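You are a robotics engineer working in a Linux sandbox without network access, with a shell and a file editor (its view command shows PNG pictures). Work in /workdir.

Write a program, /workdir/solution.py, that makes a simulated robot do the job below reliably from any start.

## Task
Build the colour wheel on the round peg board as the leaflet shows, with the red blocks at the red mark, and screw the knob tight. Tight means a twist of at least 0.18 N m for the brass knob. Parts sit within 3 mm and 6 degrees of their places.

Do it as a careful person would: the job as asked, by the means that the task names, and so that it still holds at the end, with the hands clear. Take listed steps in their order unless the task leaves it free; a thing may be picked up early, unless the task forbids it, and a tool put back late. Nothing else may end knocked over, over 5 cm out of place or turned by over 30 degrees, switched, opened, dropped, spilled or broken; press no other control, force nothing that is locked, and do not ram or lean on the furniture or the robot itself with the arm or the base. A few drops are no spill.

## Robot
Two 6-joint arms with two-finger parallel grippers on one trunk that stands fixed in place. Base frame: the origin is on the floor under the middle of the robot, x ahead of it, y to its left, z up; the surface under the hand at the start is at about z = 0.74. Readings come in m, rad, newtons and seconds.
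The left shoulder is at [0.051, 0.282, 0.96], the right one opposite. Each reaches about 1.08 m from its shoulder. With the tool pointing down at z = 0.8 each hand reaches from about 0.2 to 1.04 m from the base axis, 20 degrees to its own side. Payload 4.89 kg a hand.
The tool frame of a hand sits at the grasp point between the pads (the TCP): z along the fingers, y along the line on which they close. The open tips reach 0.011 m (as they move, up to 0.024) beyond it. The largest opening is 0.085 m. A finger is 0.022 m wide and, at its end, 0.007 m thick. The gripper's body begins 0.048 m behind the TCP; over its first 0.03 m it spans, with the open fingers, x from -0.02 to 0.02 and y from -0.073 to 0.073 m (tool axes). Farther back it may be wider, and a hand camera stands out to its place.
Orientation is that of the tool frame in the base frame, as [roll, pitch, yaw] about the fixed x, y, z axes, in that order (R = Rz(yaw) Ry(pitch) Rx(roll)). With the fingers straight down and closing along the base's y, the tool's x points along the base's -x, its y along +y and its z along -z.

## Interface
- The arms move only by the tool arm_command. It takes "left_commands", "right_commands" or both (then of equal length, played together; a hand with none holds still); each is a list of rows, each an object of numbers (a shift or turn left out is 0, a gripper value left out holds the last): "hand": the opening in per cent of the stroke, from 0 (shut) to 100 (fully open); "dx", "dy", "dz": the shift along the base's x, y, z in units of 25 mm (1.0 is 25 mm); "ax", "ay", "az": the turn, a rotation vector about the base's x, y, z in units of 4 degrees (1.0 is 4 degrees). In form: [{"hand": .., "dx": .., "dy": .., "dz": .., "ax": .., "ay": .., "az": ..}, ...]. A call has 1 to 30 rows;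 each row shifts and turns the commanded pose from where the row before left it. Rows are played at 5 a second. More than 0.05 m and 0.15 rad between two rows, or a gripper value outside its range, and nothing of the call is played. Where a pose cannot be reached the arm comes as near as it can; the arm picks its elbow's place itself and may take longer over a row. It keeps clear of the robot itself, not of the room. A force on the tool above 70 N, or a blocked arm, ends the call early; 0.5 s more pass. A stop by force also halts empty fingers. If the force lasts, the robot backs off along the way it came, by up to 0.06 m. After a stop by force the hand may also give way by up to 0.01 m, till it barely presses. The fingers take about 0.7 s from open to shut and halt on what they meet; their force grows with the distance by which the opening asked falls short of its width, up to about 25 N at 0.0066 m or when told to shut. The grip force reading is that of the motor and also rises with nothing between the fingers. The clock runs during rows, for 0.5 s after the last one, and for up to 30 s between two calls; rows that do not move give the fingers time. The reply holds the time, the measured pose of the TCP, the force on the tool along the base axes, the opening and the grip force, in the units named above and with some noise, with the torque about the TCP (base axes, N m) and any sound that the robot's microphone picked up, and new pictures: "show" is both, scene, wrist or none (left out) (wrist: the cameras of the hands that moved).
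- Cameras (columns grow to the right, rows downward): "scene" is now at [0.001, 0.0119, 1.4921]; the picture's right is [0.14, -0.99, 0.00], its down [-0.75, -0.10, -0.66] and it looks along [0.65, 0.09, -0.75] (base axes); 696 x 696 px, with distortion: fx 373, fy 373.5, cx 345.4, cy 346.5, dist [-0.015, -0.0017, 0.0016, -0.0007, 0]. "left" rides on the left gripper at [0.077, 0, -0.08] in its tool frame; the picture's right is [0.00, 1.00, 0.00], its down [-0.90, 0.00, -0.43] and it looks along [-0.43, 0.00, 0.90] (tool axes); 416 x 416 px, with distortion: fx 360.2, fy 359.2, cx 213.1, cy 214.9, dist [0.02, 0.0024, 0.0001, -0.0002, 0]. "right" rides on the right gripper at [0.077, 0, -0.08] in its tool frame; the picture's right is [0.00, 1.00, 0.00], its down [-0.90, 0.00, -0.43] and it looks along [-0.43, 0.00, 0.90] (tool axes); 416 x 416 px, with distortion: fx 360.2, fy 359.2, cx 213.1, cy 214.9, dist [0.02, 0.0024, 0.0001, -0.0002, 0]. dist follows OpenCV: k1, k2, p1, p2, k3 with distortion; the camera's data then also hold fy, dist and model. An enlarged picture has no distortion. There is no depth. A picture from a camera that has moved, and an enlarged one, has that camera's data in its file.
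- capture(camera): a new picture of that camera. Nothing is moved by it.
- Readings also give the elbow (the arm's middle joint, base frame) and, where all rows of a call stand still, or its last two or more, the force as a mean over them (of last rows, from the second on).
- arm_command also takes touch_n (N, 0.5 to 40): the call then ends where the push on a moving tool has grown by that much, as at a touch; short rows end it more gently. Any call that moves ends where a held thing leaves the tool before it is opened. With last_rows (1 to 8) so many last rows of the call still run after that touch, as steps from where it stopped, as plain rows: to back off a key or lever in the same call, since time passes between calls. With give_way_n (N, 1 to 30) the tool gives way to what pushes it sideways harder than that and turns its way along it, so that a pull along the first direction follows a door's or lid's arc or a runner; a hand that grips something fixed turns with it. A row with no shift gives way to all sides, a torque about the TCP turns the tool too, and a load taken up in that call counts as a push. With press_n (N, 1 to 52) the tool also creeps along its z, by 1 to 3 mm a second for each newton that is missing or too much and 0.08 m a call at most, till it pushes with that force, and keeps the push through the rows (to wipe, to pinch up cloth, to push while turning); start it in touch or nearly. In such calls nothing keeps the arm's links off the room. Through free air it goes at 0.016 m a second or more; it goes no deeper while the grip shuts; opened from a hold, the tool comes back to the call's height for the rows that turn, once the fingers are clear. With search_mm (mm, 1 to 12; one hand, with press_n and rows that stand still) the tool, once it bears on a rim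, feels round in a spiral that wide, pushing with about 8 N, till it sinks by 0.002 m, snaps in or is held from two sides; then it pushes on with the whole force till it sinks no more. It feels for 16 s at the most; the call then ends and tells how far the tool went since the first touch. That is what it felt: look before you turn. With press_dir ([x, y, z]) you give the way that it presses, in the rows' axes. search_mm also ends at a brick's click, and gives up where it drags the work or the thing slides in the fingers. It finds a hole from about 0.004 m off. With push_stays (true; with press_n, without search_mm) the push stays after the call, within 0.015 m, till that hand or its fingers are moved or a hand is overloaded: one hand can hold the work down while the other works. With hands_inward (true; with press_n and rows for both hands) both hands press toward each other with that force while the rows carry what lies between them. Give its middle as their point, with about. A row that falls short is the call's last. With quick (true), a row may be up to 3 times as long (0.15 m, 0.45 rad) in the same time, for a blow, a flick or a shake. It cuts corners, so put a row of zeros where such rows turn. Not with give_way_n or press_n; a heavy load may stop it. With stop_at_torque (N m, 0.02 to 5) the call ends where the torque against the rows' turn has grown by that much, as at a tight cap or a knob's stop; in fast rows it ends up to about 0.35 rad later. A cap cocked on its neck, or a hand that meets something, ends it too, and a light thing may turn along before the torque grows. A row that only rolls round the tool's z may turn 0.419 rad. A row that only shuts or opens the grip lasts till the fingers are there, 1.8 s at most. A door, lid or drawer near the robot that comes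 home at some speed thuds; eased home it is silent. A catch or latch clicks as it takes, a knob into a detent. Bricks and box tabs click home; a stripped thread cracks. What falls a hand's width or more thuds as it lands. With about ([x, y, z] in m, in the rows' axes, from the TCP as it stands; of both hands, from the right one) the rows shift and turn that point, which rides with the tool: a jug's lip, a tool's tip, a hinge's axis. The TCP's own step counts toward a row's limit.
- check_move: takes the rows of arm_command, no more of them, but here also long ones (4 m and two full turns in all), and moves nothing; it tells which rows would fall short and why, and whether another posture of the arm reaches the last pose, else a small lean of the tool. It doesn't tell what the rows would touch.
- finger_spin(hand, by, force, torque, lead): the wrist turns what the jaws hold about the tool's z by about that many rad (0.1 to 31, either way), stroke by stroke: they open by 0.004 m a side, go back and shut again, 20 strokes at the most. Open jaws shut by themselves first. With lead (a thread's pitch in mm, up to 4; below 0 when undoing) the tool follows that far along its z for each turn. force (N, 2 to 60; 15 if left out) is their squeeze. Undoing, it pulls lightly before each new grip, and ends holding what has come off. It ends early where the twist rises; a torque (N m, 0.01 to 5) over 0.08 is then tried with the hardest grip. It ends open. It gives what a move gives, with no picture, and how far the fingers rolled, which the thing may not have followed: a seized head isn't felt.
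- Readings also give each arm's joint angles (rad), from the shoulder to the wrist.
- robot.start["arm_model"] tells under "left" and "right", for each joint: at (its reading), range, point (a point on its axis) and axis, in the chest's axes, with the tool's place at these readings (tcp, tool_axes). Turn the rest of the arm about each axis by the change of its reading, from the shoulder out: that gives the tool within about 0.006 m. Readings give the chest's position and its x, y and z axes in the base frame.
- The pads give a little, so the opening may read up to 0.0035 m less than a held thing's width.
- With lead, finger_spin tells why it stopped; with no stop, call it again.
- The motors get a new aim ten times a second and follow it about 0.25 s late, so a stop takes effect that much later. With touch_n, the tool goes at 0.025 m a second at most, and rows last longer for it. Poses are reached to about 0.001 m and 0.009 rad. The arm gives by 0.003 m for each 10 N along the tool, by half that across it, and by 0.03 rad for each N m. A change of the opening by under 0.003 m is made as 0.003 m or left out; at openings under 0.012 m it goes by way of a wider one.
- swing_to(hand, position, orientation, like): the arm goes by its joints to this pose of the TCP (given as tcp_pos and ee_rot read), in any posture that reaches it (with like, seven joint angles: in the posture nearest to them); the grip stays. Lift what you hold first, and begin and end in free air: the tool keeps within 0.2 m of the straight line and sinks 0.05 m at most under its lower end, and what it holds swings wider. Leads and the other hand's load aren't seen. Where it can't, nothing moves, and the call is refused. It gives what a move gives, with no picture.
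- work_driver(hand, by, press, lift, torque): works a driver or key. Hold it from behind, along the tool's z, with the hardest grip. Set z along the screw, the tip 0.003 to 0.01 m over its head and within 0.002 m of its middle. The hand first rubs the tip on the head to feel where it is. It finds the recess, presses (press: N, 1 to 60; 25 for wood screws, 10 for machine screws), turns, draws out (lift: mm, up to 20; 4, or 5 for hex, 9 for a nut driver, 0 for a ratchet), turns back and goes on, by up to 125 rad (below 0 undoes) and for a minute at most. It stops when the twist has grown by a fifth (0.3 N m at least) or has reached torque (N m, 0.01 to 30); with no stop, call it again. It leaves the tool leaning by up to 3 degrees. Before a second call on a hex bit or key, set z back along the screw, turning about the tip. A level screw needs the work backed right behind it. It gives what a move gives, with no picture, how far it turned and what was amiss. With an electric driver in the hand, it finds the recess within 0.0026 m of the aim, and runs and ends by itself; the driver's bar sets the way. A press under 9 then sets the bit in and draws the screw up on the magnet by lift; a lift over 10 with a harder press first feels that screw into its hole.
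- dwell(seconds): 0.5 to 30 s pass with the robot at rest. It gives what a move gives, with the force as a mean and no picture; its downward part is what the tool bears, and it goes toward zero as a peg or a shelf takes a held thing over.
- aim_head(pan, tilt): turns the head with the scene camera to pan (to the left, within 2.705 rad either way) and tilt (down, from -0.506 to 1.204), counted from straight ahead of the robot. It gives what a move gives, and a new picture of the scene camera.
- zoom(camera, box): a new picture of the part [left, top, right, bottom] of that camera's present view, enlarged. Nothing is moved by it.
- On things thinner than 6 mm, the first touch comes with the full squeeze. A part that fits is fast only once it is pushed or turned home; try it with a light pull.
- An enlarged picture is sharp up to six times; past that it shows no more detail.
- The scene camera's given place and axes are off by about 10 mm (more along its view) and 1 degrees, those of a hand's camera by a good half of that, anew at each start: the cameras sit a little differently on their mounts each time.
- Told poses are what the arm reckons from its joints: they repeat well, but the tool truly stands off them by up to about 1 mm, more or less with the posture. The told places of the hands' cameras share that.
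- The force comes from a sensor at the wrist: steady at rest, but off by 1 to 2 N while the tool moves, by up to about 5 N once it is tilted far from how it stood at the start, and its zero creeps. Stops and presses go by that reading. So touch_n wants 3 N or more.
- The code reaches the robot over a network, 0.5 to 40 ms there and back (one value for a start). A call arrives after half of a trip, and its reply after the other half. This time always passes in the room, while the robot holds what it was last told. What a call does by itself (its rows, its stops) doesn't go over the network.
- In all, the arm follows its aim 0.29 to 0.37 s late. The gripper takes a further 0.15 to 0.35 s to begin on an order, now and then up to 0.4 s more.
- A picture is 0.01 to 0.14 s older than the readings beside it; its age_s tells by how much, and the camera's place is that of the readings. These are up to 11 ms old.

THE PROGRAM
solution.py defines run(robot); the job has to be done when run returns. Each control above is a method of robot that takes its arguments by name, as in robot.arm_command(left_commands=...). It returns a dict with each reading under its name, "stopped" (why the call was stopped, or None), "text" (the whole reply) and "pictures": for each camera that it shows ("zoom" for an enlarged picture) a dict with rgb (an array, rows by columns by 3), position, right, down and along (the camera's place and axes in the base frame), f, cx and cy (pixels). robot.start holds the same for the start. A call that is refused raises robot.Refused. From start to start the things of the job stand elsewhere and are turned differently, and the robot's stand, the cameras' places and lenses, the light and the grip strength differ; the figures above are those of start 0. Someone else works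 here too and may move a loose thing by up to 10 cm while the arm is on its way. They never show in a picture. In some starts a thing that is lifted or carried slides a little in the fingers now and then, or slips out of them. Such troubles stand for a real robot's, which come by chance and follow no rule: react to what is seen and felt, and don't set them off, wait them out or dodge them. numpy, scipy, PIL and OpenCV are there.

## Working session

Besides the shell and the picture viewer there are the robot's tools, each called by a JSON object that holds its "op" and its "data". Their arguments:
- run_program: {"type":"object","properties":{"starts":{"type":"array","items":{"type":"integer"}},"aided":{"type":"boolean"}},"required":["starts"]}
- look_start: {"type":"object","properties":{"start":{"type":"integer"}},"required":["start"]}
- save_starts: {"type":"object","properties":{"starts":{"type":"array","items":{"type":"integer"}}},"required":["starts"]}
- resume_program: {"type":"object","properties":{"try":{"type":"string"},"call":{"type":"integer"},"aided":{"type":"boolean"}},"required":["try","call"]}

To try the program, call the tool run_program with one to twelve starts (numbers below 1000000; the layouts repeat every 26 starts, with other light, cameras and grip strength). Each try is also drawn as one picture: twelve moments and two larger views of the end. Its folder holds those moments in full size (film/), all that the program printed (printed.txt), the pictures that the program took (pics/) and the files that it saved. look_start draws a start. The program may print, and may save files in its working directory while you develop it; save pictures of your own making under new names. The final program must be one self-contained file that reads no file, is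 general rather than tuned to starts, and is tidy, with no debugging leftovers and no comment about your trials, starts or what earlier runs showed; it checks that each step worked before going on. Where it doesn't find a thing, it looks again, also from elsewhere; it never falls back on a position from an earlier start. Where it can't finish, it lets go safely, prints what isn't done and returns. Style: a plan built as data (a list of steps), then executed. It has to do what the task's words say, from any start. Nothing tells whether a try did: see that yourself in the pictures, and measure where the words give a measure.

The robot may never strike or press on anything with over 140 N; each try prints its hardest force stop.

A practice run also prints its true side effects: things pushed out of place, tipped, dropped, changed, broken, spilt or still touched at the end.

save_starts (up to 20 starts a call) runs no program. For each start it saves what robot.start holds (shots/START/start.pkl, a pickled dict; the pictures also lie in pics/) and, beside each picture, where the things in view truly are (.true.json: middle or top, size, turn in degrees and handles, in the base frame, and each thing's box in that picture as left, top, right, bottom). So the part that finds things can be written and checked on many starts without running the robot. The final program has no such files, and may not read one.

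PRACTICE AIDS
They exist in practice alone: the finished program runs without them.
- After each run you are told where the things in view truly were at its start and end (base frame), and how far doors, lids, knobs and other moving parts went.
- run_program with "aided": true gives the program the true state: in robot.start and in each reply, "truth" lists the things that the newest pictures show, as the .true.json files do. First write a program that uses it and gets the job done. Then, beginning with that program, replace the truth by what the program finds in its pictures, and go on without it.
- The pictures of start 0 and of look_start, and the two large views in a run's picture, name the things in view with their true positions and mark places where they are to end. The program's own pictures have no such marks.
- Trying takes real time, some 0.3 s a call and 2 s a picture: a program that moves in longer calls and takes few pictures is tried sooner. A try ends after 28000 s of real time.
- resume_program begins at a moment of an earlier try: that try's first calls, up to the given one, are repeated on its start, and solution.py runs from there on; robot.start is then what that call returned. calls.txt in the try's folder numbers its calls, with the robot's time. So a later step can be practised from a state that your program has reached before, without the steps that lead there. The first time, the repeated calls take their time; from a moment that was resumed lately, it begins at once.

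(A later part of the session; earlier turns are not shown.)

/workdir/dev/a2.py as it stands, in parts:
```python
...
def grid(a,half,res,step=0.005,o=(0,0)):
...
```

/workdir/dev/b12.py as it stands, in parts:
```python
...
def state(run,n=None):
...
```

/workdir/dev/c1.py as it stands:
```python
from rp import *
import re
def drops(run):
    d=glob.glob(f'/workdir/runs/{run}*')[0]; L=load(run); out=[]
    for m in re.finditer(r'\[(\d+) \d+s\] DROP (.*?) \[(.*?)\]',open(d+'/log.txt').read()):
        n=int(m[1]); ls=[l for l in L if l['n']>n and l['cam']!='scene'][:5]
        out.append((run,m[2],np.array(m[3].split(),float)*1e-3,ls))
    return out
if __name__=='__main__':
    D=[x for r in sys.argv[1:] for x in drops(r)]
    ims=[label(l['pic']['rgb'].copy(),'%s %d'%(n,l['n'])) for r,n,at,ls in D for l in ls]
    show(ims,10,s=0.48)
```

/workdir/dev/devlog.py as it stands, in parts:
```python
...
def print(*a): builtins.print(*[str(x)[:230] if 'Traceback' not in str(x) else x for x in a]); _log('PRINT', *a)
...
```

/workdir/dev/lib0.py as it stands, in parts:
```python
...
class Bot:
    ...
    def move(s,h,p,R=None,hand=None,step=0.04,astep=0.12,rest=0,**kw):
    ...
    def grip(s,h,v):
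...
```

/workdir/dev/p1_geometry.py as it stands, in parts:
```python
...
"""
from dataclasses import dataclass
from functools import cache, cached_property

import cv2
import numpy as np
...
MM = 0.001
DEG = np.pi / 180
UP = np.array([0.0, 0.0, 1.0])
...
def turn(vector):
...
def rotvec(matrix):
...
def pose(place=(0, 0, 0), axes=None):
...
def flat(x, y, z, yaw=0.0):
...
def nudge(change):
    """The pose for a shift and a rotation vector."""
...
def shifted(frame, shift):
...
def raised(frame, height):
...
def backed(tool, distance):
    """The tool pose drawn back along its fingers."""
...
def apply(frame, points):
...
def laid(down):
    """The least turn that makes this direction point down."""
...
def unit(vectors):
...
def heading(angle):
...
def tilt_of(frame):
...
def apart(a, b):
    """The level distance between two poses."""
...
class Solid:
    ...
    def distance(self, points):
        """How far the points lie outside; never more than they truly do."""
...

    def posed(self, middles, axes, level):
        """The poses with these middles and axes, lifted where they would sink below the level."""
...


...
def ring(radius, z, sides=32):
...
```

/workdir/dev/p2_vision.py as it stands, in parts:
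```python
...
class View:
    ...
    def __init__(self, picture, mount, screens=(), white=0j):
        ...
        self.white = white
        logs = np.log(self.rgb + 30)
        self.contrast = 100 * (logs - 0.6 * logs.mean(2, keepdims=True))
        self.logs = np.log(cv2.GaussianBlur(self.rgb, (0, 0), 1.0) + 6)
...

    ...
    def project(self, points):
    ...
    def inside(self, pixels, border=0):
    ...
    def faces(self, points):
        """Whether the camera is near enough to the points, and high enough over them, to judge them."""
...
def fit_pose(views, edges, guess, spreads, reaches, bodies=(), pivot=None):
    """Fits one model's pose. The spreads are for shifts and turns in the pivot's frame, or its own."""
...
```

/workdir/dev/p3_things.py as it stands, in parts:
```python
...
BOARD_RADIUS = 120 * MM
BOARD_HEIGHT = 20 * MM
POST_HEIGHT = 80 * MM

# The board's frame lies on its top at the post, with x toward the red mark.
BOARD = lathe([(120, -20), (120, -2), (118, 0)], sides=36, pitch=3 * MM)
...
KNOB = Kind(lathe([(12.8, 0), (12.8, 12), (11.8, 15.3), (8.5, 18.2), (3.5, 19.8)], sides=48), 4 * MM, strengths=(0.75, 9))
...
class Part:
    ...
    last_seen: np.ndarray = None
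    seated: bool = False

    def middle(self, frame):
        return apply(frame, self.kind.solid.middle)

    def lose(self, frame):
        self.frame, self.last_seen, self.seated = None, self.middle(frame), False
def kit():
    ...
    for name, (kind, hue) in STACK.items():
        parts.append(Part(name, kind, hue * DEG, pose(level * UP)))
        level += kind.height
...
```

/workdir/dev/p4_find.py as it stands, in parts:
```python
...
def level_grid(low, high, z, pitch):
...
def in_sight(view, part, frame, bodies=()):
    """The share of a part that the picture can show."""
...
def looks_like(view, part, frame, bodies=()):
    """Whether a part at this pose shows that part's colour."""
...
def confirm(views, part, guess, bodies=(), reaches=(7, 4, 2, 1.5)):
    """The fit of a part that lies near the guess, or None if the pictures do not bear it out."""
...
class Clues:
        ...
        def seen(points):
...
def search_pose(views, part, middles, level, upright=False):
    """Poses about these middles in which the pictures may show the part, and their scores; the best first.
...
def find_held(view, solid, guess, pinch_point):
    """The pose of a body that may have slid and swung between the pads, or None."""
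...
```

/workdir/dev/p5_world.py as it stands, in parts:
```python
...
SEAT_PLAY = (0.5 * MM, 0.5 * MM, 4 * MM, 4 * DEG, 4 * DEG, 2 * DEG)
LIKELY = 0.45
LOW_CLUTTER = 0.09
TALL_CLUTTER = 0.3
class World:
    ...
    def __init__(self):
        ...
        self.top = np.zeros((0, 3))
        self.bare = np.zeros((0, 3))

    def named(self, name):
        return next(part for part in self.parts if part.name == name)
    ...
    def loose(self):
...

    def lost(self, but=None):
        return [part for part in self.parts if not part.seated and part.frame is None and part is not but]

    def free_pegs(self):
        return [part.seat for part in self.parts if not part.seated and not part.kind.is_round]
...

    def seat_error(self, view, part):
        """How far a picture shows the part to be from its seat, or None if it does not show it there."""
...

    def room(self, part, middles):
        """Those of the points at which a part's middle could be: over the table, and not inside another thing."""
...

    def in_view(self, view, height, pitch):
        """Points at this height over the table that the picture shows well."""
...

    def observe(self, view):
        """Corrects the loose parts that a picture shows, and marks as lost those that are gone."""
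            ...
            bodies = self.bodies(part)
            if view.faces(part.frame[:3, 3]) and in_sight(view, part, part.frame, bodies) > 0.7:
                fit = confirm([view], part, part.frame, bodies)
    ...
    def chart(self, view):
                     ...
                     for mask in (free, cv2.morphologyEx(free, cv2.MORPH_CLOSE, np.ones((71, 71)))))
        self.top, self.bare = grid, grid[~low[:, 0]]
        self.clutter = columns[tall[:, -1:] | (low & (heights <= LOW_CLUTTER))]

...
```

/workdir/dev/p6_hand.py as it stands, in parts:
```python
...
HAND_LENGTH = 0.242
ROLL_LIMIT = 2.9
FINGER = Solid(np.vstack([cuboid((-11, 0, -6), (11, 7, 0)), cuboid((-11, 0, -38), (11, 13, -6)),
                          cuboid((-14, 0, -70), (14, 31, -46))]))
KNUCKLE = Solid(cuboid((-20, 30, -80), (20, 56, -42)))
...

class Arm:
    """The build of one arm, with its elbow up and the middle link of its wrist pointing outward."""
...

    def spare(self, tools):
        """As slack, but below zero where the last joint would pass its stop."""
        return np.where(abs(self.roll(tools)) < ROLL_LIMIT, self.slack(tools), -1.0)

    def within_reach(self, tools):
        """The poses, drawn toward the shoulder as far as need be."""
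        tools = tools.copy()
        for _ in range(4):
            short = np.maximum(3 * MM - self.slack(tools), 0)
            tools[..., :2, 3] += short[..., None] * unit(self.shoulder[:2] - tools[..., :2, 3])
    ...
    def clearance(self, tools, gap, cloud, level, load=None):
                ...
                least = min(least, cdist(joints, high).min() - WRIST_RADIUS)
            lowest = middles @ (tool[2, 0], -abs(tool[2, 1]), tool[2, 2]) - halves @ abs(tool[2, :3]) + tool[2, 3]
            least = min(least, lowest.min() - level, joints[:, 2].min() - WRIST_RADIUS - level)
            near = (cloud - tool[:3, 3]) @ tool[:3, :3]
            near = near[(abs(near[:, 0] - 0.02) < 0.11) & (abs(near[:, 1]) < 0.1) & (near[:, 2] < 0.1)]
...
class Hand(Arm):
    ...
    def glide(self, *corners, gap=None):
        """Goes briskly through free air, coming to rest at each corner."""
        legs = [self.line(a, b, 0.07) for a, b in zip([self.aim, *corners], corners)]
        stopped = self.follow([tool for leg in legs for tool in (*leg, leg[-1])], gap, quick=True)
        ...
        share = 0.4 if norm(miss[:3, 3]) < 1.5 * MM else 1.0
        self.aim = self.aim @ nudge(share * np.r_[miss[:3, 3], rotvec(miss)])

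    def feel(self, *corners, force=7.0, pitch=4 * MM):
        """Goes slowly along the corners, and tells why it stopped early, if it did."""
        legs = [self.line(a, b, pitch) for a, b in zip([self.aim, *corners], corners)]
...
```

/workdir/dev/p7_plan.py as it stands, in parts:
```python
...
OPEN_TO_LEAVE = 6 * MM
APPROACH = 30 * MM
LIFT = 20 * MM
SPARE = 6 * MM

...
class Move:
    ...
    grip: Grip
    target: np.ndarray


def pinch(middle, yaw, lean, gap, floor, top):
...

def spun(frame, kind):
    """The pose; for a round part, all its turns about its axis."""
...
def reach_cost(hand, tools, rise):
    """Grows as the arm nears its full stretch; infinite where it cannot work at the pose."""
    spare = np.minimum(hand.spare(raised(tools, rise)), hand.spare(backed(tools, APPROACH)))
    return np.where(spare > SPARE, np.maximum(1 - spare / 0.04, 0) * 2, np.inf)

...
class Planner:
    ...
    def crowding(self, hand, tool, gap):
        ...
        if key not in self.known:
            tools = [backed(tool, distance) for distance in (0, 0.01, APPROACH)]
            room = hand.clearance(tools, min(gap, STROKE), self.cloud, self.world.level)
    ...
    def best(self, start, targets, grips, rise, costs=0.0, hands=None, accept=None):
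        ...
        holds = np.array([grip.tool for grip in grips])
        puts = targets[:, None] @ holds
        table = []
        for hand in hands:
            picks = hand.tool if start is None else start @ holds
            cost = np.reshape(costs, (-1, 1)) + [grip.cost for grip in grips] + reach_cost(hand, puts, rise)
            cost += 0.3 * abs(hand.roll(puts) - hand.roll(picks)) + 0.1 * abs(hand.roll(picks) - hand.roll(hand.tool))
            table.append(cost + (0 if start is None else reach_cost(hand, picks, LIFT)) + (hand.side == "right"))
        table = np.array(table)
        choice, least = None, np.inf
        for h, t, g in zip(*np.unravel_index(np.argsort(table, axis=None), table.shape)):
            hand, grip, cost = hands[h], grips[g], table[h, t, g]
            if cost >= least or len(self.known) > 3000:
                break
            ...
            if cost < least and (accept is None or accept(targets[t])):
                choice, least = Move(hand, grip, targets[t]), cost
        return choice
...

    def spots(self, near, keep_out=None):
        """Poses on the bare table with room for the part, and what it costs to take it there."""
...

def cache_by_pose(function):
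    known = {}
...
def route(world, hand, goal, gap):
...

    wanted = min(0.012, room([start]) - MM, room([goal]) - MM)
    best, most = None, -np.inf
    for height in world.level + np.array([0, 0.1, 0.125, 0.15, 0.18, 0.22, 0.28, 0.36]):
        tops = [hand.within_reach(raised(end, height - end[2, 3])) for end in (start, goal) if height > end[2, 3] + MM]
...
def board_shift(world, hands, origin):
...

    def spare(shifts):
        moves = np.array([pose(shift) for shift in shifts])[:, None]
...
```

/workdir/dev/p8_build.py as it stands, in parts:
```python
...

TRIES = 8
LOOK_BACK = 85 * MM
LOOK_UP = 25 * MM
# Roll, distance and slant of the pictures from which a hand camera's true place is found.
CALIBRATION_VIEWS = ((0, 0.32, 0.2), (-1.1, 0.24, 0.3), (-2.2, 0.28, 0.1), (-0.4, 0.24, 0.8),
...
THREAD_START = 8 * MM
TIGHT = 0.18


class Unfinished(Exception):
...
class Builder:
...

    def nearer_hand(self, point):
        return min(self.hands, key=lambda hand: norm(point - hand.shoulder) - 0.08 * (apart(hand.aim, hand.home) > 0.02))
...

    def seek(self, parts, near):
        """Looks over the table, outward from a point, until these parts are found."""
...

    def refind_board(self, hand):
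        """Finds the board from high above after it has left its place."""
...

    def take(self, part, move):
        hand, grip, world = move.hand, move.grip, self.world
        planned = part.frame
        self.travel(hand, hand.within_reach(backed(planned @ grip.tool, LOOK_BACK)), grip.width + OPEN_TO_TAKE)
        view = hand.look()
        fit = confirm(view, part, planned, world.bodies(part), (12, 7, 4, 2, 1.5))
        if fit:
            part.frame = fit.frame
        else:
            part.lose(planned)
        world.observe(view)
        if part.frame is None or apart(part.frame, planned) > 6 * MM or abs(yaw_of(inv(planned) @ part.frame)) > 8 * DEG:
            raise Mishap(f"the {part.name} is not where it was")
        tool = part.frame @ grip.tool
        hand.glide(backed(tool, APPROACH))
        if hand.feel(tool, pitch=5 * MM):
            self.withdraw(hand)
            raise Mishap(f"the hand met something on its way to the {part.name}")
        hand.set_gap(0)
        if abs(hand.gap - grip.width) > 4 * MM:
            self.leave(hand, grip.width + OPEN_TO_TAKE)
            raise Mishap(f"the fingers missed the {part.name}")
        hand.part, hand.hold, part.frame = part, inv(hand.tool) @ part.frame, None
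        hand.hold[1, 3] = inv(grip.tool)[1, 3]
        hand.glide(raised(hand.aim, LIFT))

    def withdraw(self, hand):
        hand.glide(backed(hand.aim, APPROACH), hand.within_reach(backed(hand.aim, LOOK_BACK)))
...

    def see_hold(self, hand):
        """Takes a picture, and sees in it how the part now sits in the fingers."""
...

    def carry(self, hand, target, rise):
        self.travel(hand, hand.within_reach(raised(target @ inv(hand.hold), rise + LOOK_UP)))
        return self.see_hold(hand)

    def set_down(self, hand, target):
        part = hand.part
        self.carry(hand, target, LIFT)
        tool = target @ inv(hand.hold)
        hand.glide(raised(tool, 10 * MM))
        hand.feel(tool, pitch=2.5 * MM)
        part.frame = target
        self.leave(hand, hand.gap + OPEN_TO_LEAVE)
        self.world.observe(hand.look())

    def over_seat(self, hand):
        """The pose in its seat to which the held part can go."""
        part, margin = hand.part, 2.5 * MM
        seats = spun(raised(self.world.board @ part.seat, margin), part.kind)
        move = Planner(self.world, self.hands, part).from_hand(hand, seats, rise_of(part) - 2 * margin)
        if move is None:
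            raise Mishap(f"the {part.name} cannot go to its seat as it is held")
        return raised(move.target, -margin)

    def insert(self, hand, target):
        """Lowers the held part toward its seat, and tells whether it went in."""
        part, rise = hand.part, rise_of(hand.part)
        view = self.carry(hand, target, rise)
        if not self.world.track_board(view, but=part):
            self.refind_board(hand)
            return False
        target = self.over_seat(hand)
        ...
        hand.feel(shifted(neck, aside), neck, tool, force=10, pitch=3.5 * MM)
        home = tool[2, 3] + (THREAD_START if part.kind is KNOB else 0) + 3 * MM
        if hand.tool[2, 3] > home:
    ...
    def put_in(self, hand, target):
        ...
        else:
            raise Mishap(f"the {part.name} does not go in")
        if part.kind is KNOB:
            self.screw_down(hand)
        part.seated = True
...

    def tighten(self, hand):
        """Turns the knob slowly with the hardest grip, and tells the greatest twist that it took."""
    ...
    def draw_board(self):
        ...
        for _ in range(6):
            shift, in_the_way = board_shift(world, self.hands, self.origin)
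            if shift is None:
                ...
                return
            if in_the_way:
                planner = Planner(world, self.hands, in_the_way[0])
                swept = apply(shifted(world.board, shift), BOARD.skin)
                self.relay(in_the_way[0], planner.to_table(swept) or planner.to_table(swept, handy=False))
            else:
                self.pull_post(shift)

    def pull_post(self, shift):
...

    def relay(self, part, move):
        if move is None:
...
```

```bash
cd /workdir/dev; python3 - <<'E'
def sub(path, *pairs):
    s=open(path).read()
    for a,b in pairs:
        if isinstance(a,tuple):
            i=s.index(a[0]); j=s.index(a[1],i) if a[1] else len(s); s=s[:i]+b+s[j:]
        else:
            assert s.count(a)==1,(path,a,s.count(a)); s=s.replace(a,b)
    open(path,'w').write(s)
open('sub.py','w').write('''def sub(path, *pairs):
    s=open(path).read()
    for a,b in pairs:
        if isinstance(a,tuple):
            i=s.index(a[0]); j=s.index(a[1],i) if a[1] else len(s); s=s[:i]+b+s[j:]
        else:
            assert s.count(a)==1,(path,a,s.count(a)); s=s.replace(a,b)
    open(path,'w').write(s)
''')
sub('p2_vision.py',("np.log(self.rgb + 30)","np.log(self.rgb + 100)"),("self.contrast = 100 * (logs","self.contrast = 170 * (logs"))
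sub('p1_geometry.py',("    def posed(",'''    def falls_on(self, down):
        """The normal of the face that lies under the middle."""
        rates = np.maximum(self.planes[:, :3] @ down, 1e-9)
        return self.planes[np.argmin(-(self.planes @ (*self.middle, 1)) / rates), :3]

    def posed('''))
sub('p3_things.py',("POST_HEIGHT = 80 * MM\n","POST_HEIGHT = 80 * MM\nTHREAD_START = 8 * MM   # how far over its tight place the knob sits on the thread\n"),
 ("        parts.append(Part(name, kind, hue * DEG, pose(level * UP)))","        parts.append(Part(name, kind, hue * DEG, pose((level + THREAD_START * (kind is KNOB)) * UP)))"),
 ("    seated: bool = False\n","    seated: bool = False\n    failures: int = 0\n"))
sub('p5_world.py',
 ("LIKELY = 0.45\n","LOOSE_PLAY = (4 * MM, 4 * MM, 4 * MM, 10 * DEG, 10 * DEG, 10 * DEG)\n"),
 ("        self.bare = np.zeros((0, 3))\n","        self.bare = np.zeros((0, 3))\n        self.uncharted = set()\n"),
 (("    def lost(","    def free_pegs"),'''    def lost(self):
        return [part for part in self.parts if not part.seated and part.frame is None]

'''),
 (("    def seat_error(","    def room("),'''    def in_seat(self, views, part):
        """Whether the pictures show the part in its seat."""
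        seat, solid = self.board @ part.seat, part.kind.solid
        fit = fit_pose(views, solid.edges, seat, SEAT_PLAY, (9, 5, 3, 2, 1.5), self.bodies(part))
        error = abs(apply(fit.frame, solid.corners) - apply(seat, solid.corners))[:, 2].max()
        return fit.support > 0.55 and fit.count >= 20 and error < 2.5 * MM

'''),
 (("    def in_view(","    def observe("),'''    def in_view(self, view, heights):
        """Points at these heights over the table that the picture shows well."""
        points = np.vstack([level_grid(view.eye - 0.3, view.eye + 0.3, self.level + height, 3 * MM).reshape(-1, 3)
                            for height in heights])
        return points[view.faces(points) & view.inside(view.project(points))]

    def discover(self, view, part):
        """Looks in a picture for a part that stands upright on the table."""
        middles = self.room(part, self.in_view(view, [part.kind.height / 2]))
        for guess, score in search_pose([view], part, middles, self.level, upright=True)[:1]:
            fit = confirm([view], part, guess)
            if (fit and fit.support > (0.68 if part.kind.is_bored else 0.78) and score > 0.35
                    and in_sight(view, part, fit.frame) > 0.8 and looks_like(view, part, fit.frame)):
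                part.frame = fit.frame

    def glimpse(self, view, part, ruled_out):
        """Where a picture may show the part, however it lies; or None."""
        middles = self.room(part, self.in_view(view, np.arange(6, 80, 9) * MM))
        for spot in ruled_out:
            middles = middles[norm((middles - spot)[:, :2], axis=1) > 0.03]
        found = search_pose([view], part, middles, self.level)
        return part.middle(found[0][0]) if found and found[0][1] > 0.5 else None

    def identify(self, views, part, spot):
        """Finds from pictures taken all around a spot how the part lies there, if it does."""
        kind, bodies = part.kind, self.bodies(part)
        if norm(part.middle(self.board @ part.seat) - spot) < 0.03 and self.in_seat(views, part):
            part.seated = True
            return
        middles = self.room(part, spot + np.mgrid[-48:49:3, -48:49:3, -40:41:4].reshape(3, -1).T * MM)
        fits = [(fit_pose(views, kind.solid.edges, guess, LOOSE_PLAY, (6, 4, 2.5, 1.5), bodies, pose(part.middle(guess))), score)
                for guess, score in search_pose(views, part, middles[middles[:, 2] > self.level], self.level)[:5]]
        if not fits:
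            return
        fit, score = max(fits, key=lambda pair: pair[0].support + 3 * pair[1])
        resting = confirm(views, part, self.at_rest(part, fit.frame), bodies)
        if resting and resting.support > fit.support - 0.08:
            fit = resting
        if fit.support > 0.62 and score > 0.4 and any(looks_like(view, part, fit.frame, bodies) for view in views):
            flipped = kind.is_bored and fit.frame[2, 2] < 0
            part.frame = fit.frame @ nudge((0, 0, kind.height, np.pi, 0, 0)) if flipped else fit.frame

    def at_rest(self, part, frame):
        """The pose in which the part would lie on the table with its lowest face."""
        normals = part.kind.faces @ frame[:3, :3].T
        axes = laid(normals[normals[:, 2].argmin()]) @ frame[:3, :3]
        return part.kind.solid.posed(part.middle(frame) * (1, 1, 0), axes[None], self.level)[0]

'''),
 ("        self.top, self.bare = grid, grid[~low[:, 0]]\n","        self.top, self.bare, self.uncharted = grid, grid[~low[:, 0]], set(self.lost())\n"))
sub('p6_hand.py',
 ("ROLL_LIMIT = 2.9\n","ROLL_LIMIT = 2.9\nTILT_LIMIT = 66 * DEG\n"),
 ("class Arm:",'''def lowest(tools, gap):
    """The height of the hand's lowest point."""
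    boxes, ups = hand_boxes(gap), tools[..., 2, :3]
    downhill = np.where((False, True, False), -abs(ups), ups)
    return (downhill @ boxes.mean(1).T - abs(ups) @ np.ptp(boxes, axis=1).T / 2).min(-1) + tools[..., 2, 3]


class Arm:'''),
 (("    def spare(","    def within_reach"),'''    def spare(self, tools):
        """As slack, but below zero where the wrist would pass a stop or come near to folding flat."""
        along = tools[..., :3, 2]
        joints = self.wrist(tools[..., :3, 3], along)[0]
        sideways = abs((unit(joints[1] - joints[0]) * along).sum(-1))
        free = (abs(self.roll(tools)) < ROLL_LIMIT) & (sideways < 0.8) & (-along[..., 2] > np.cos(TILT_LIMIT))
        return np.where(free, self.slack(tools), -1.0)

'''),
 ('''            lowest = middles @ (tool[2, 0], -abs(tool[2, 1]), tool[2, 2]) - halves @ abs(tool[2, :3]) + tool[2, 3]
            least = min(least, lowest.min() - level, joints[:, 2].min() - WRIST_RADIUS - level)
''','''            least = min(least, lowest(tool, gap) - level, joints[:, 2].min() - WRIST_RADIUS - level)
            if load:
                least = min(least, apply(tool @ load[1], load[0].corners)[:, 2].min() - level)
'''),
 ('''        """Goes briskly through free air, coming to rest at each corner."""
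        legs = [self.line(a, b, 0.07) for''','''        """Goes through free air, more gently with a load, and comes to rest at each corner."""
        legs = [self.line(a, b, 0.035 if self.part else 0.07) for'''),
 ('''        self.aim = self.aim @ nudge(share * np.r_[miss[:3, 3], rotvec(miss)])
''','''        self.aim = self.aim @ nudge(share * np.r_[miss[:3, 3], rotvec(miss)])
        if norm(miss[:3, 3]) > 10 * MM:
            raise Mishap(f"the {self.side} arm falls short")
'''))
sub('p7_plan.py',
 ("APPROACH = 30 * MM\n","APPROACH = 30 * MM\nLOOK_BACK = 85 * MM\n"),
 ("    target: np.ndarray\n","    target: np.ndarray\n    cost: float\n"),
 ("def spun(",'''@cache
def grips_all_round(kind):
    """Grips from every side, for a part that lies anyhow."""
    solid, grips = kind.solid, grips_of(kind, askew=True)
    pads = np.mgrid[-1:2:2, -10:11:2, -33:0:2].reshape(3, -1).T[:, (1, 0, 2)]
    for axis in (UP, -UP, *ring(1, 0, 12 if kind.is_round else 2)):
        width = np.ptp(solid.corners @ axis)
        for swing in np.arange(0, 360, 15) * DEG:
            axes = laid(axis).T @ turn((-np.pi / 2, 0, 0)) @ turn((0, swing, 0))
            breadth = np.ptp(solid.corners @ axes[:, 0])
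            for aside, depth in product((0, -0.22, 0.22), (-6 * MM, 0, 6 * MM, 12 * MM)):
                tips = pose(solid.middle, axes) @ pose((aside * breadth, 0, depth))
                bearing = solid.distance(apply(tips, pads * (MM, width / 2, MM))) < 0.3 * MM
                count = bearing.reshape(2, -1).sum(1).min()
                if count >= 10:
                    grips.append(Grip(backed(tips, fingertip(width)), width, 30 / count + 2 * abs(aside)))
    return grips


@cache
def releases(kind):
    """The axes with which a part may be let go, and their costs.

    It may be tipped as long as it still falls on the face that is meant; a
    face costs more the more often the part has to be turned again from it.
    """
    tips = [angle * DEG * heading(way) for angle in (15, 30, 45) for way in np.arange(16) * np.pi / 8]
    found = []
    for face, tip in product(kind.faces[:1] if kind.is_bored else kind.faces, [np.zeros(3), *tips]):
        further = turn(tip + 10 * DEG * unit(tip)) @ laid(face)
        if kind.solid.falls_on(-further[2]) @ face > 0.96:
            regrips = 1 + face[2] + 0.5 * (not kind.is_round and abs(face[0]) > 0.9)
            found.append((turn(tip) @ laid(face), 12 * regrips + 5 * norm(tip)))
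    return [np.array(column) for column in zip(*found)]


def spun('''),
 ('''    return np.where(spare > SPARE, np.maximum(1 - spare / 0.04, 0) * 2, np.inf)''',
  '''    steep = 10 * np.maximum(tools[..., 2, 2] + 0.7, 0)
    return np.where(spare > SPARE, np.maximum(1 - spare / 0.04, 0) * 2 + steep, np.inf)'''),
 ('''"""Grows as the arm nears its full stretch; infinite''','''"""Grows as the arm nears its full stretch or the hand lies flat; infinite'''),
 ("for distance in (0, 0.01, APPROACH)]","for distance in (0, 0.01, APPROACH, LOOK_BACK)]"),
 ('''        puts = targets[:, None] @ holds
        table = []
''','''        puts = targets[:, None] @ holds
        # After a failure, chance has a say, so that the same grip is not tried again and again.
        failures = self.part.failures if self.part else 0
        whims = np.random.default_rng(failures).uniform(0, failures, len(grips))
        table = []
'''),
 ("cost = np.reshape(costs, (-1, 1)) + [grip.cost for grip in grips] + reach_cost(hand, puts, rise)","cost = np.reshape(costs, (-1, 1)) + whims + [grip.cost for grip in grips] + reach_cost(hand, puts, rise)"),
 ("        choice, least = None, np.inf\n        for h, t, g","        choice, least, budget = None, np.inf, len(self.known) + 1500\n        for h, t, g"),
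 ("len(self.known) > 3000","len(self.known) > budget"),
 ("Move(hand, grip, targets[t]), cost","Move(hand, grip, targets[t], cost), cost"),
 (("    def spots(","def cache_by_pose"),'''    def spots(self, near, keep_out, elbow_room):
        """Points on the bare table with room for the part, and what it costs to take it there."""
        bare = self.world.bare[::2]
        room = cKDTree(np.vstack([self.cloud, keep_out])[:, :2]).query(bare[:, :2])[0] - self.part.kind.solid.radius
        inland = cKDTree(self.world.bare).query_ball_point(bare, 0.055, return_length=True) > 38
        stretch = np.min([norm(bare - hand.shoulder, axis=1) for hand in self.hands], 0)
        costs = 5 * norm(bare - near[:3, 3], axis=1) + 40 * np.maximum(elbow_room - room, 0)
        usable = (room > 12 * MM) & inland & (stretch < 0.95)
        return bare[usable], costs[usable], stretch[usable]

    def to_handy_spot(self, keep_out):
        """A move to a spot from which the part can go straight to its seat."""
        part = self.part
        points, costs, _ = self.spots(part.frame, keep_out, 0.03)
        yaws = np.arange(0, 360, 360 if part.kind.is_round else 30) * DEG
        spots = np.array([flat(*point, yaw) for point in points for yaw in yaws]).reshape(-1, 4, 4)
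        grips = seat_grips(part.kind)
        holds = np.array([grip.tool for grip in grips])
        seats = spun(self.world.board @ part.seat, part.kind)[:, None] @ holds
        costs = np.repeat(costs, len(yaws)) + np.min(
            [reach_cost(hand, spots[:, None] @ holds, LIFT) + [grip.cost for grip in grips]
             + reach_cost(hand, seats, rise_of(part)).min(0) for hand in self.hands], axis=(0, 2))
        order = np.argsort(costs)[:60 if part.kind.is_round else 900]
        targets, costs = spots[order], costs[order]
        if part.kind.is_round:
            targets = np.reshape([spun(spot, part.kind)[::2] for spot in targets], (-1, 4, 4))
            costs = np.repeat(costs, 12)
        return self.best(part.frame, targets, grips_of(part.kind, askew=True), LIFT, costs,
                         accept=cache_by_pose(self.to_seat))

    def to_open_spot(self, keep_out, holder=None):
        """A move to an open spot that leaves the part upright, or as few turns from it as can be."""
        part, level = self.part, self.world.level
        start, hands = (None, [holder]) if holder else (part.frame, self.hands)
        grips = [Grip(inv(holder.hold), holder.gap)] if holder else self.open_grips()
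        points, costs, stretch = self.spots(holder.tool if holder else start, keep_out, 0.07)
        costs += 15 * np.maximum(stretch - 0.72, 0)
        chosen = scattered(points, costs, 0.05)[:10]
        if not grips or not chosen:
            return None
        axes, prices = releases(part.kind)
        rests = part.kind.solid.posed(np.zeros(3), axes, level)
        clear = np.array([lowest(rests @ grip.tool, grip.width + OPEN_TO_LEAVE) > level + MM for grip in grips])
        clear &= np.array([(rests @ grip.tool)[:, 2, 2] < -np.cos(TILT_LIMIT) for grip in grips])
        places = np.array([flat(x, y, 0, yaw) for x, y, _ in points[chosen] for yaw in np.arange(12) * 30 * DEG])
        costs = np.repeat(costs[chosen] - costs.min(), 12)
        moves = []
        for k in np.argsort(prices):
            if any(move.cost < prices[k] + 2 for move in moves):
                break
            if clear[:, k].any():
                usable = [grip for grip, is_clear in zip(grips, clear[:, k]) if is_clear]
                moves += filter(None, [self.best(start, places @ rests[k], usable, LIFT, costs + prices[k], hands)])
        return min(moves, key=lambda move: move.cost, default=None)

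    def open_grips(self):
        """The grips with which a hand can get at the part as it lies."""
        grips = grips_all_round(self.part.kind)
        tools = self.part.frame @ np.array([grip.tool for grip in grips])
        reached = np.array([np.isfinite(reach_cost(hand, tools, LIFT)) for hand in self.hands]).T
        return [grip for grip, tool, by in zip(grips, tools, reached)
                if any(can and self.crowding(hand, tool, grip.width + OPEN_TO_TAKE) < np.inf
                       for hand, can in zip(self.hands, by))]

    def from_hand(self, hand, targets, rise):
        """The best of the targets for the part as the hand now holds it."""
        return self.best(None, targets, [Grip(inv(hand.hold), hand.gap)], rise, hands=[hand])


def scattered(points, costs, distance):
    """The indices of the cheapest points, leaving out those near a cheaper one."""
    chosen = []
    for index in np.argsort(costs):
        if not chosen or norm(points[chosen] - points[index], axis=1).min() > distance:
            chosen.append(index)
    return chosen


'''),
 ("wanted = min(0.012,","wanted = min(0.014,"),
 ("[0, 0.1, 0.125,","[0, 0.075, 0.1, 0.125,"))
sub('p1_geometry.py',("from functools import cache, cached_property\n","from functools import cache, cached_property\nfrom itertools import product\n"))
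E
cat > c5.py <<'E'
from c1 import *
from b12 import state
D=[x for r in ('014_start5','014_start6','014_start7') for x in drops(r)]
out=[]
for k in [int(a) for a in sys.argv[1:]] or range(len(D)):
    r,n,at,ls=D[k]; w=rebuild(ls[0])[0]; w0,hands=state(r); w.top,w.bare,w.clutter=w0.top,w0.bare,w0.clutter
    for q,f in out:
        if q[0]==r: w.named(q[1]).frame=f
    vs=[rebuild(l)[1] for l in ls]; p=w.named(n); t=time.time()
    spot=w.glimpse(vs[0],p,[])
    if spot is None: print(k,n,'no glimpse'); spot=w.glimpse(vs[1],p,[])
    w.identify(vs[:4],p,spot)
    if p.frame is None: print(k,n,'NOT identified'); continue
    out.append(((r,n),p.frame)); print(k,n,p.middle(p.frame)*1e3,'tilt %.0f'%(tilt_of(p.frame)/DEG),'%.0fs'%(time.time()-t))
pickle.dump(out,open('/tmp/fallen.pkl','wb'))
E
python3 c5.py
```

```text
0 deep green block [ 907.13 -102.24  758.14] tilt 90 2s
1 deep teal block no glimpse
1 deep teal block [626.67  19.15 758.14] tilt 90 3s
2 deep blue block [739.01 -99.81 749.14] tilt 180 2s
3 pale green block [635.68 -94.31 755.64] tilt 0 2s
4 pale red block [836.13  92.03 781.97] tilt 102 2s
5 deep purple block [993.31 173.71 749.14] tilt 180 2s
6 pale yellow block [681.9  167.56 758.16] tilt 90 2s
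7 pale green block [748.94 143.07 757.16] tilt 90 1s
8 pale teal block [833.29 -10.56 807.11] tilt 90 2s
9 pale blue block [608.45  90.37 755.69] tilt 180 2s
10 pale purple block [ 698.86 -154.28  757.16] tilt 90 2s
11 pale pink block [663.83 -20.3  757.16] tilt 90 2s
12 black hub [1007.06 -149.43  768.63] tilt 90 3s
13 brass knob [1033.86 -111.99  750.09] tilt 180 2s
14 pale orange block [1021.46  133.65  756.18] tilt 90 2s
15 pale yellow block [756.85  49.15 777.7 ] tilt 91 2s
16 deep orange block [747.02 235.85 748.2 ] tilt 0 2s
17 deep yellow block [990.62 262.83 748.55] tilt 178 2s
18 grey disc [763.11 351.04 744.7 ] tilt 0 2s
19 white disc [696.17 124.09 745.88] tilt 2 1s
20 brass knob [765.08 162.67 770.63] tilt 2 3s
21 black hub [820.42 160.77 787.78] tilt 15 3s
```

```bash
cd /workdir/dev; python3 - <<'E'
from sub import sub
sub('p5_world.py',("        if resting and resting.support > fit.support - 0.08:\n","        if resting and (resting.support > fit.support - 0.08 or part.strays(fit.frame, resting.frame) < 2 * MM):\n"))
sub('p3_things.py',("    def lose(",'''    def strays(self, frame, other):
        """The farthest that one of its corners lies from where it would be at the other pose."""
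        corners = self.kind.solid.corners
        return norm(apply(frame, corners) - apply(other, corners), axis=1).max()

    def lose('''))
sub('p8_build.py',
 (("TRIES = 8","# Roll, distance"),"TRIES = 12\nLOOK_UP = 25 * MM\n# Distance and slant of the pictures in each round of a search over the table.\nSEARCH_VIEWS = ((0.33, 0.2), (0.26, 0.5), (0.2, 0.1))\n"),
 ("THREAD_START = 8 * MM\n",""),
 ("TIGHT = 0.18\n","TIGHT = 0.18\nNOWHERE = np.zeros((0, 3))\n"),
 ("    def nearer_hand(",'''    def look_around(self, point):
        """Slanted pictures of the point from three sides."""
        hand = self.nearer_hand(point)
        ahead = np.arctan2(*(point - hand.shoulder)[1::-1])
        views = [self.look_at(hand, point, 0.22, slant=0.6, bearing=ahead + side) for side in (-2.0, 0, 2.0)]
        return [view for view in views if view]

    def nearer_hand('''),
 (("    def seek(","    def refind_board"),'''    def sweep(self, near, distance, slant):
        """Pictures of the table, one after another and outward from a point."""
        world = self.world
        y = world.board[1, 3]
        grid = level_grid((0.67, y - 0.57), (1.06, y + 0.58), world.level, 0.19).reshape(-1, 3)
        points = [point for point in (near, *grid) if norm((world.top - point)[:, :2], axis=1).min() < 0.07]
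        for point in sorted(points, key=lambda point: norm((point - near) * (0.6, 1, 0))):
            view = self.look_at(self.nearer_hand(point), point, distance, slant=slant)
            if view:
                world.observe(view)
                yield view

    def survey(self):
        """Looks over the table until all parts have been seen."""
        world = self.world
        for distance, slant in SEARCH_VIEWS:
            for view in self.sweep(np.array([0.6, 1.0, world.level]), distance, slant):
                for part in world.lost():
                    world.discover(view, part)
                if not world.lost():
                    return self.chart_table()
            self.chart_table()

    def seek(self, part):
        """Looks for a part that has been moved or has fallen, and finds how it lies."""
        world = self.world
        near = (*(world.board[:2, 3] if part.last_seen is None else part.last_seen[:2]), world.level)
        for distance, slant in SEARCH_VIEWS:
            ruled_out = []
            for view in self.sweep(np.array(near), distance, slant):
                spot = world.glimpse(view, part, ruled_out)
                if spot is None:
                    continue
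                ruled_out.append(spot)
                views = self.look_around(spot)
                world.identify([view, *views], part, spot)
                for close in views:
                    world.observe(close, but=part)
                if part not in world.lost():
                    return
        raise Unfinished(f"the {part.name} is not to be found")

    def take_stock(self):
        """Makes sure that the hands are empty and that the place of every part is known."""
        self.empty_hands()
        while self.world.lost():
            self.seek(self.world.lost()[0])
        if self.world.uncharted:
            self.chart_table()

'''),
 (("    def take(","    def withdraw"),'''    def take(self, part, move):
        hand, grip, world = move.hand, move.grip, self.world
        planned = part.frame
        self.travel(hand, hand.within_reach(backed(planned @ grip.tool, LOOK_BACK)), grip.width + OPEN_TO_TAKE)
        view = hand.look()
        fit = confirm([view], part, planned, world.bodies(part), (12, 7, 4, 2, 1.5))
        world.observe(view, but=part)
        if not fit or part.strays(fit.frame, planned) > 6 * MM:
            part.lose(planned)
            raise Mishap(f"the {part.name} is not where it was")
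        part.frame = fit.frame
        tool = part.frame @ grip.tool
        hand.glide(backed(tool, APPROACH))
        stopped = hand.feel(tool, pitch=5 * MM)
        if not stopped:
            hand.set_gap(0)
        if stopped or abs(hand.gap - grip.width) > 4 * MM:
            self.leave(hand, grip.width + OPEN_TO_TAKE)
            part.lose(fit.frame)
            raise Mishap(f"the fingers did not get round the {part.name}")
        hand.part, hand.hold, part.frame = part, inv(hand.tool) @ fit.frame, None
        hand.hold[1, 3] = inv(grip.tool)[1, 3]
        on_post = apart(fit.frame, world.board) < 10 * MM
        hand.glide(hand.within_reach(raised(hand.aim, rise_of(part) if on_post else LIFT)))

'''),
 (("    def see_hold(","    def over_seat"),'''    def carry(self, hand, target, rise):
        """Brings the held part over the target, and sees how it now sits in the fingers.

        Returns the picture, or None if the part cannot be made out in it.
        """
        self.travel(hand, hand.within_reach(raised(target @ inv(hand.hold), rise + LOOK_UP)))
        view, tool, solid = hand.look(), hand.tool, hand.part.kind.solid
        frame = find_held(view, solid, tool @ hand.hold, tool @ pose((fingertip(hand.gap) - 5 * MM) * UP))
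        if frame is None:
            return None
        hand.hold = inv(tool) @ frame
        view.screens.append((solid, frame))
        return view

    def set_down(self, hand, target):
        part, world, hold = hand.part, self.world, hand.hold
        view = self.carry(hand, target, LIFT)
        if part.strays(hand.hold, hold) > 3 * MM:
            raise Mishap(f"the {part.name} has slid in the fingers")
        tool = target @ inv(hand.hold)
        hand.glide(raised(tool, 10 * MM if view else LIFT))
        hand.feel(tool, pitch=2.5 * MM)
        part.frame = target
        if not view or tilt_of(target) > DEG or hand.tool[2, 3] > tool[2, 3] + 3 * MM:
            part.lose(target)
        self.leave(hand, hand.gap + OPEN_TO_LEAVE)
        world.observe(hand.look())

'''),
 ('''        view = self.carry(hand, target, rise)
''','''        view = self.carry(hand, target, rise)
        if not view:
            raise Mishap(f"the {part.name} sits askew in the fingers")
'''),
 ("tool[2, 3] + (THREAD_START if part.kind is KNOB else 0) + 3 * MM","tool[2, 3] + 3 * MM"),
 (("        if part.kind is KNOB:\n            self.screw_down","    def tighten"),'''        part.seated = True
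        self.leave(hand, part.kind.width + OPEN_TO_LEAVE)
        self.check_seat(hand, part)

    def check_seat(self, hand, part):
        """Makes sure that the part is in its seat: from where the hand is, and else from all around."""
        world, view = self.world, hand.look()
        world.track_board(view, but=part)
        seat = world.board @ part.seat
        if not world.in_seat([view], part) and not world.in_seat(self.look_around(part.middle(seat)), part):
            part.lose(seat)
            raise Mishap(f"the {part.name} is not in its seat")

    def screw_tight(self, name):
        """Spins the knob down its thread, and then turns it until it takes the twist that is asked for."""
        world, knob = self.world, self.world.named(name)
        self.fit(name)
        move = Planner(world, self.hands, knob).to_seat(world.board @ knob.seat)
        if move is None:
            raise Unfinished(f"no hand can get at the {name}")
        hand, tool = move.hand, world.board @ knob.seat @ move.grip.tool
        self.travel(hand, backed(tool, APPROACH), KNOB.width + OPEN_TO_TAKE)
        if hand.feel(tool):
            self.withdraw(hand)
            self.check_seat(hand, knob)
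            raise Mishap(f"the fingers did not get round the {name}")
        for _ in range(6):
            reply = hand.call("finger_spin", hand=hand.side, by=31, force=12, torque=0.07, lead=THREAD_PITCH)
            hand.aim = hand.tool
            if reply["stopped"] and self.tighten(hand) >= 1.1 * TIGHT:
                break
        else:
            raise Unfinished(f"the {name} does not get tight")
        knob.seat = raised(knob.seat, -THREAD_START)
        self.withdraw(hand)
        self.check_seat(hand, knob)

'''),
 (("            if in_the_way:","            else:\n                self.pull_post"),'''            if in_the_way:
                self.put_aside(in_the_way[0], apply(shifted(world.board, shift), BOARD.skin))
'''),
 ("            shift, in_the_way = board_shift","            self.take_stock()\n            shift, in_the_way = board_shift"),
 (("    def relay(",None),'''    def put_aside(self, part, keep_out=NOWHERE):
        """Takes a part to a better spot; where no hand can get at it, a neighbour goes first."""
        world = self.world
        crowd = sorted(world.loose(), key=lambda other: apart(other.frame, part.frame))
        for other in crowd[:4]:
            planner = Planner(world, self.hands, other)
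            move = planner.to_handy_spot(keep_out) or planner.to_open_spot(keep_out)
            if move and apart(other.frame, part.frame) < 0.12:
                self.take(other, move)
                return self.set_down(move.hand, move.target)
            keep_out = np.vstack([keep_out, part.frame[:3, 3] + ring(0.08, 0)])
        raise Unfinished(f"no hand can get at the {part.name}")

    def empty_hands(self):
        """Sets down what the hands still hold, and marks as lost what has slipped out of them."""
        for hand in self.hands:
            part = hand.part
            if part and hand.gap < 5 * MM:
                part.lose(hand.tool @ hand.hold)
                hand.part = None
            elif part:
                move = Planner(self.world, self.hands, part).to_open_spot(NOWHERE, holder=hand)
                if move is None:
                    raise Unfinished(f"there is no room to set down the {part.name}")
                self.set_down(hand, move.target)

    def fit(self, name):
        """Brings a part to its seat, by way of the table where it has to be turned or handed over."""
        world, part = self.world, self.world.named(name)
        for _ in range(TRIES):
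            self.draw_board()
            if part.seated:
                return
            strays = [other for other in world.loose() if apart(other.frame, world.board) < BOARD_RADIUS and other is not part]
            move = None if strays else Planner(world, self.hands, part).to_seat(part.frame)
            if move:
                self.take(part, move)
                return self.put_in(move.hand, move.target)
            self.put_aside(strays[0] if strays else part)
        raise Unfinished(f"the {name} cannot be brought to its seat")

    def give_up(self):
        """Lets go of everything, as gently as it can, and takes the hands away."""
        with suppress(Mishap, Unfinished):
            self.empty_hands()
        for hand in self.hands:
            with suppress(Mishap):
                if hand.part:
                    hand.feel(pose((*hand.aim[:2, 3], self.world.level), hand.aim[:3, :3]), force=5)
                self.leave(hand, max(hand.gap + OPEN_TO_LEAVE, 20 * MM))
        with suppress(Mishap):
            self.stand_clear()


PLAN = [
    ("find the board", Builder.locate_board),
    ("chart the table", Builder.chart_table),
    ("calibrate the left camera", Builder.calibrate, "left"),
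    ("calibrate the right camera", Builder.calibrate, "right"),
    ("find the parts", Builder.survey),
    *((f"fit the {part.name}", Builder.fit, part.name) for part in kit()),
    ("screw the knob tight", Builder.screw_tight, "brass knob"),
    ("stand clear", Builder.stand_clear),
]


def run(robot):
    builder = Builder(robot)
    for index, (title, step, *arguments) in enumerate(PLAN):
        try:
            for _ in range(TRIES):
                try:
                    step(builder, *arguments)
                    break
                except Mishap as mishap:
                    print(f"{title}: {mishap}")
            else:
                raise Unfinished("it went wrong too often")
        except Unfinished as reason:
            builder.give_up()
            print(f"Stopped: {reason}. Not done: " + "; ".join(row[0] for row in PLAN[index:]))
            return
    print("The wheel is built and the knob is tight.")
'''),
 ('''            part.lose(fit.frame)
            raise Mishap(f"the fingers did not get round the {part.name}")''','''            part.lose(fit.frame)
            part.failures += 1
            raise Mishap(f"the fingers did not get round the {part.name}")'''),
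 ('''            raise Mishap(f"the {part.name} does not go in")''','''            part.failures += 1
            raise Mishap(f"the {part.name} does not go in")'''))
sub('p5_world.py',("    def observe(self, view):","    def observe(self, view, but=None):"),("            if view.faces(part.frame[:3, 3]) and","            if part is not but and view.faces(part.frame[:3, 3]) and"))
sub('p1_geometry.py',("from dataclasses","from contextlib import suppress\nfrom dataclasses"))
E
cat > c6.py <<'E'
from c1 import *
from b12 import state
D=[x for r in ('014_start5','014_start6','014_start7') for x in drops(r)]
out=pickle.load(open('/tmp/fallen.pkl','rb'))
def face(p,f):
    n=p.kind.faces[(p.kind.faces@f[2,:3]).argmin()]
    return ('up' if n[2]<-.9 else 'over' if n[2]>.9 else 'side' if p.kind.is_round else 'long' if n[0]>.9 else 'short' if n[0]<-.9 else 'end')
def desc(p,m,start):
    a,b=start@m.grip.tool,m.target@m.grip.tool; d=lambda t:'%+.0f/%+.0f'%(np.degrees(np.arcsin(t[2,0])),np.degrees(np.arcsin(t[2,1])))
    n=p.kind.solid.falls_on(-m.target[2,:3])
    return '%s w%.0f %s>%s c%.0f'%(m.hand.side[0],m.grip.width*1e3,d(a),d(b),m.cost),n
for k in [int(a) for a in sys.argv[1:]] or range(len(D)):
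    r,n,at,ls=D[k]; w=rebuild(ls[0])[0]; w0,hands=state(r); w.top,w.bare,w.clutter=w0.top,w0.bare,w0.clutter
    p=w.named(n); p.frame=out[k][1]; s='%d %s %s:'%(k,n[:11],face(p,p.frame)); t=time.time()
    for q in w.parts[:w.parts.index(p)]:
        if p.kind.is_round and q.frame is None: q.seated=True
    for it in range(5):
        pl=Planner(w,hands,p); m=pl.to_seat(p.frame)
        if m: s+=' SEAT '+desc(p,m,p.frame)[0]; break
        m=pl.to_handy_spot(NOWHERE); tag='handy'
        if not m: m=pl.to_open_spot(NOWHERE); tag='open'
        if not m: s+=' FAIL grips %d'%len(pl.open_grips()); break
        d,nn=desc(p,m,p.frame); ax=laid(m.target[:3,:3]@nn)
        p.frame=p.kind.solid.posed(p.middle(m.target)*(1,1,0),(ax@m.target[:3,:3])[None],w.level)[0]
        s+=' [%s %s tip%.0f %s]'%(tag,d,norm(rotvec(ax))/DEG,face(p,p.frame))
    print(s,'%.0fs'%(time.time()-t),flush=True)
E
python3 c6.py 0 1 2 3 4 5 6 7 8 9 10 > /tmp/a.txt 2>&1 & python3 c6.py 11 12 13 14 15 16 17 18 19 20 21 > /tmp/b.txt 2>&1; wait; cat /tmp/a.txt /tmp/b.txt
```

```text
0 deep green  long: FAIL grips 0 1s
1 deep teal b long: [open l w18 -45/+0>-0/-60 c5 tip30 up] SEAT l w36 +15/-0>+15/+0 c1 1s
2 deep blue b over: FAIL grips 0 2s
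3 pale green  up: SEAT l w32 +35/+0>+35/+0 c2 0s
4 pale red bl end: [open l w31 +38/+12>-0/-60 c5 tip30 up] SEAT l w32 +35/+0>+35/+0 c2 2s
5 deep purple over: [open l w36 +45/+0>-41/-22 c14 tip0 end] SEAT l w36 +49/-22>-35/+0 c5 1s
6 pale yellow end: [open l w32 +41/-22>-45/-0 c2 tip0 up] SEAT l w32 -35/+0>-35/+0 c3 1s
7 pale green  end: [open l w32 -41/+22>+45/-0 c2 tip0 up] SEAT l w32 +35/+0>+35/+0 c3 2s
8 pale teal b short: [handy l w46 -49/-22>+35/+0 c10 tip0 up] SEAT l w32 +35/+0>+35/+0 c3 0s
9 pale blue b over: [open l w32 -45/+0>+41/-22 c14 tip0 end] [open l w32 -41/-22>+45/-0 c2 tip0 up] SEAT l w32 +35/+0>+35/+0 c3 2s
10 pale purple end: [open l w32 -41/-22>+45/-0 c2 tip0 up] SEAT l w32 -35/+0>-35/+0 c3 2s
11 pale pink b end: [open l w32 +28/+22>-45/-0 c3 tip15 up] SEAT l w32 +35/-0>+35/+0 c2 2s
12 black hub side: [open r w44 -45/+0>+7/-60 c7 tip30 up] SEAT r w57 +15/-0>+15/+0 c2 3s
13 brass knob over: [open r w26 -45/+0>+45/-0 c16 tip4 side] [open r w26 -45/-4>+15/-0 c6 tip30 up] [handy r w26 +0/+0>+0/+0 c3 tip0 up] SEAT l w26 +0/+0>+0/+0 c2 6s
14 pale orange end: [open l w31 -38/-0>+4/-60 c8 tip30 up] SEAT l w32 +35/+0>+35/+0 c2 1s
15 pale yellow end: SEAT l w32 -42/+22>+45/+0 c3 0s
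16 deep orange up: SEAT l w36 +15/-0>+15/+0 c2 0s
17 deep yellow over: FAIL grips 0 0s
18 grey disc up: SEAT l w48 +0/+0>+0/+0 c0 0s
19 white disc up: SEAT l w38 -2/+0>+0/+0 c1 1s
20 brass knob up: FAIL grips 0 8s
21 black hub up: SEAT l w57 +11/-11>+0/+0 c0 0s
```

```bash
cd /workdir/dev; cat > c7.py <<'E'
from c1 import *
from b12 import state
D=[x for r in ('014_start5','014_start6','014_start7') for x in drops(r)]
out=pickle.load(open('/tmp/fallen.pkl','rb'))
for k in [int(a) for a in sys.argv[1:]]:
    r,n,at,ls=D[k]; w=rebuild(ls[0])[0]; w0,hands=state(r); w.top,w.bare,w.clutter=w0.top,w0.bare,w0.clutter
    p=w.named(n); p.frame=out[k][1]; pl=Planner(w,hands,p); gs=grips_all_round(p.kind); rows=[]
    for g in gs:
        t=p.frame@g.tool
        for h in hands:
            if np.isfinite(reach_cost(h,t,LIFT)):
                ts=[backed(t,d) for d in (0,.01,.03,.085)]; far=np.array([[9,9,0.]])
                parts=np.vstack([apply(f,s.skin) for s,f in w.bodies(p)])
                rows.append([g.width*1e3,t[2,2]]+[1e3*h.clearance(ts,g.width+OPEN_TO_TAKE,c,w.level) for c in (far,w.clutter,parts,apply(w.board,BOARD.skin))])
    rows=np.array(rows); print(k,n,len(gs),len(rows)); print(rows[np.argsort(-rows[:,2:].min(1))[:3]]); print(rows[np.argsort(-rows[:,[2,3,5]].min(1))[:2]])
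    c=w.clutter[norm((w.clutter-p.frame[:3,3])[:,:2],axis=1)<.08]; print('clutter near',np.unique(c[:,:2].round(3),axis=0).__len__(), c[:,2].max() if len(c) else 0, norm((c-p.frame[:3,3])[:,:2],axis=1).min() if len(c) else 0)
E
python3 c7.py 0 2 17
```

```text
0 deep green block 1174 158
[[18.   -1.   24.58 24.58 -1.42 14.07]
 [18.   -1.   24.58 24.58 -1.42 14.07]
 [18.   -0.71 26.14 26.14 -1.66 17.33]]
[[18.   -0.97 25.98 25.98 -2.1  22.5 ]
 [18.   -0.97 25.98 25.98 -2.1  22.5 ]]
clutter near 0 0 0
2 deep blue block 1174 270
[[36.   -0.87  1.25  1.25 -1.38  1.25]
 [36.   -0.87  1.25  1.25 -1.38  1.25]
 [36.   -0.87  1.25  1.25 -1.38  1.25]]
[[36.   -1.   16.49 16.49 -6.41 16.49]
 [36.   -1.   16.49 16.49 -6.41 16.49]]
clutter near 0 0 0
17 deep yellow block 1174 0Traceback (most recent call last):
  File "/workdir/dev/c7.py", line 15, in <module>
    rows=np.array(rows); print(k,n,len(gs),len(rows)); print(rows[np.argsort(-rows[:,2:].min(1))[:3]]); print(rows[np.argsort(-rows[:,[2,3,5]].min(1))[:2]])
                                                                              ~~~~^^^^^^
IndexError: too many indices for array: array is 1-dimensional, but 2 were indexed
```

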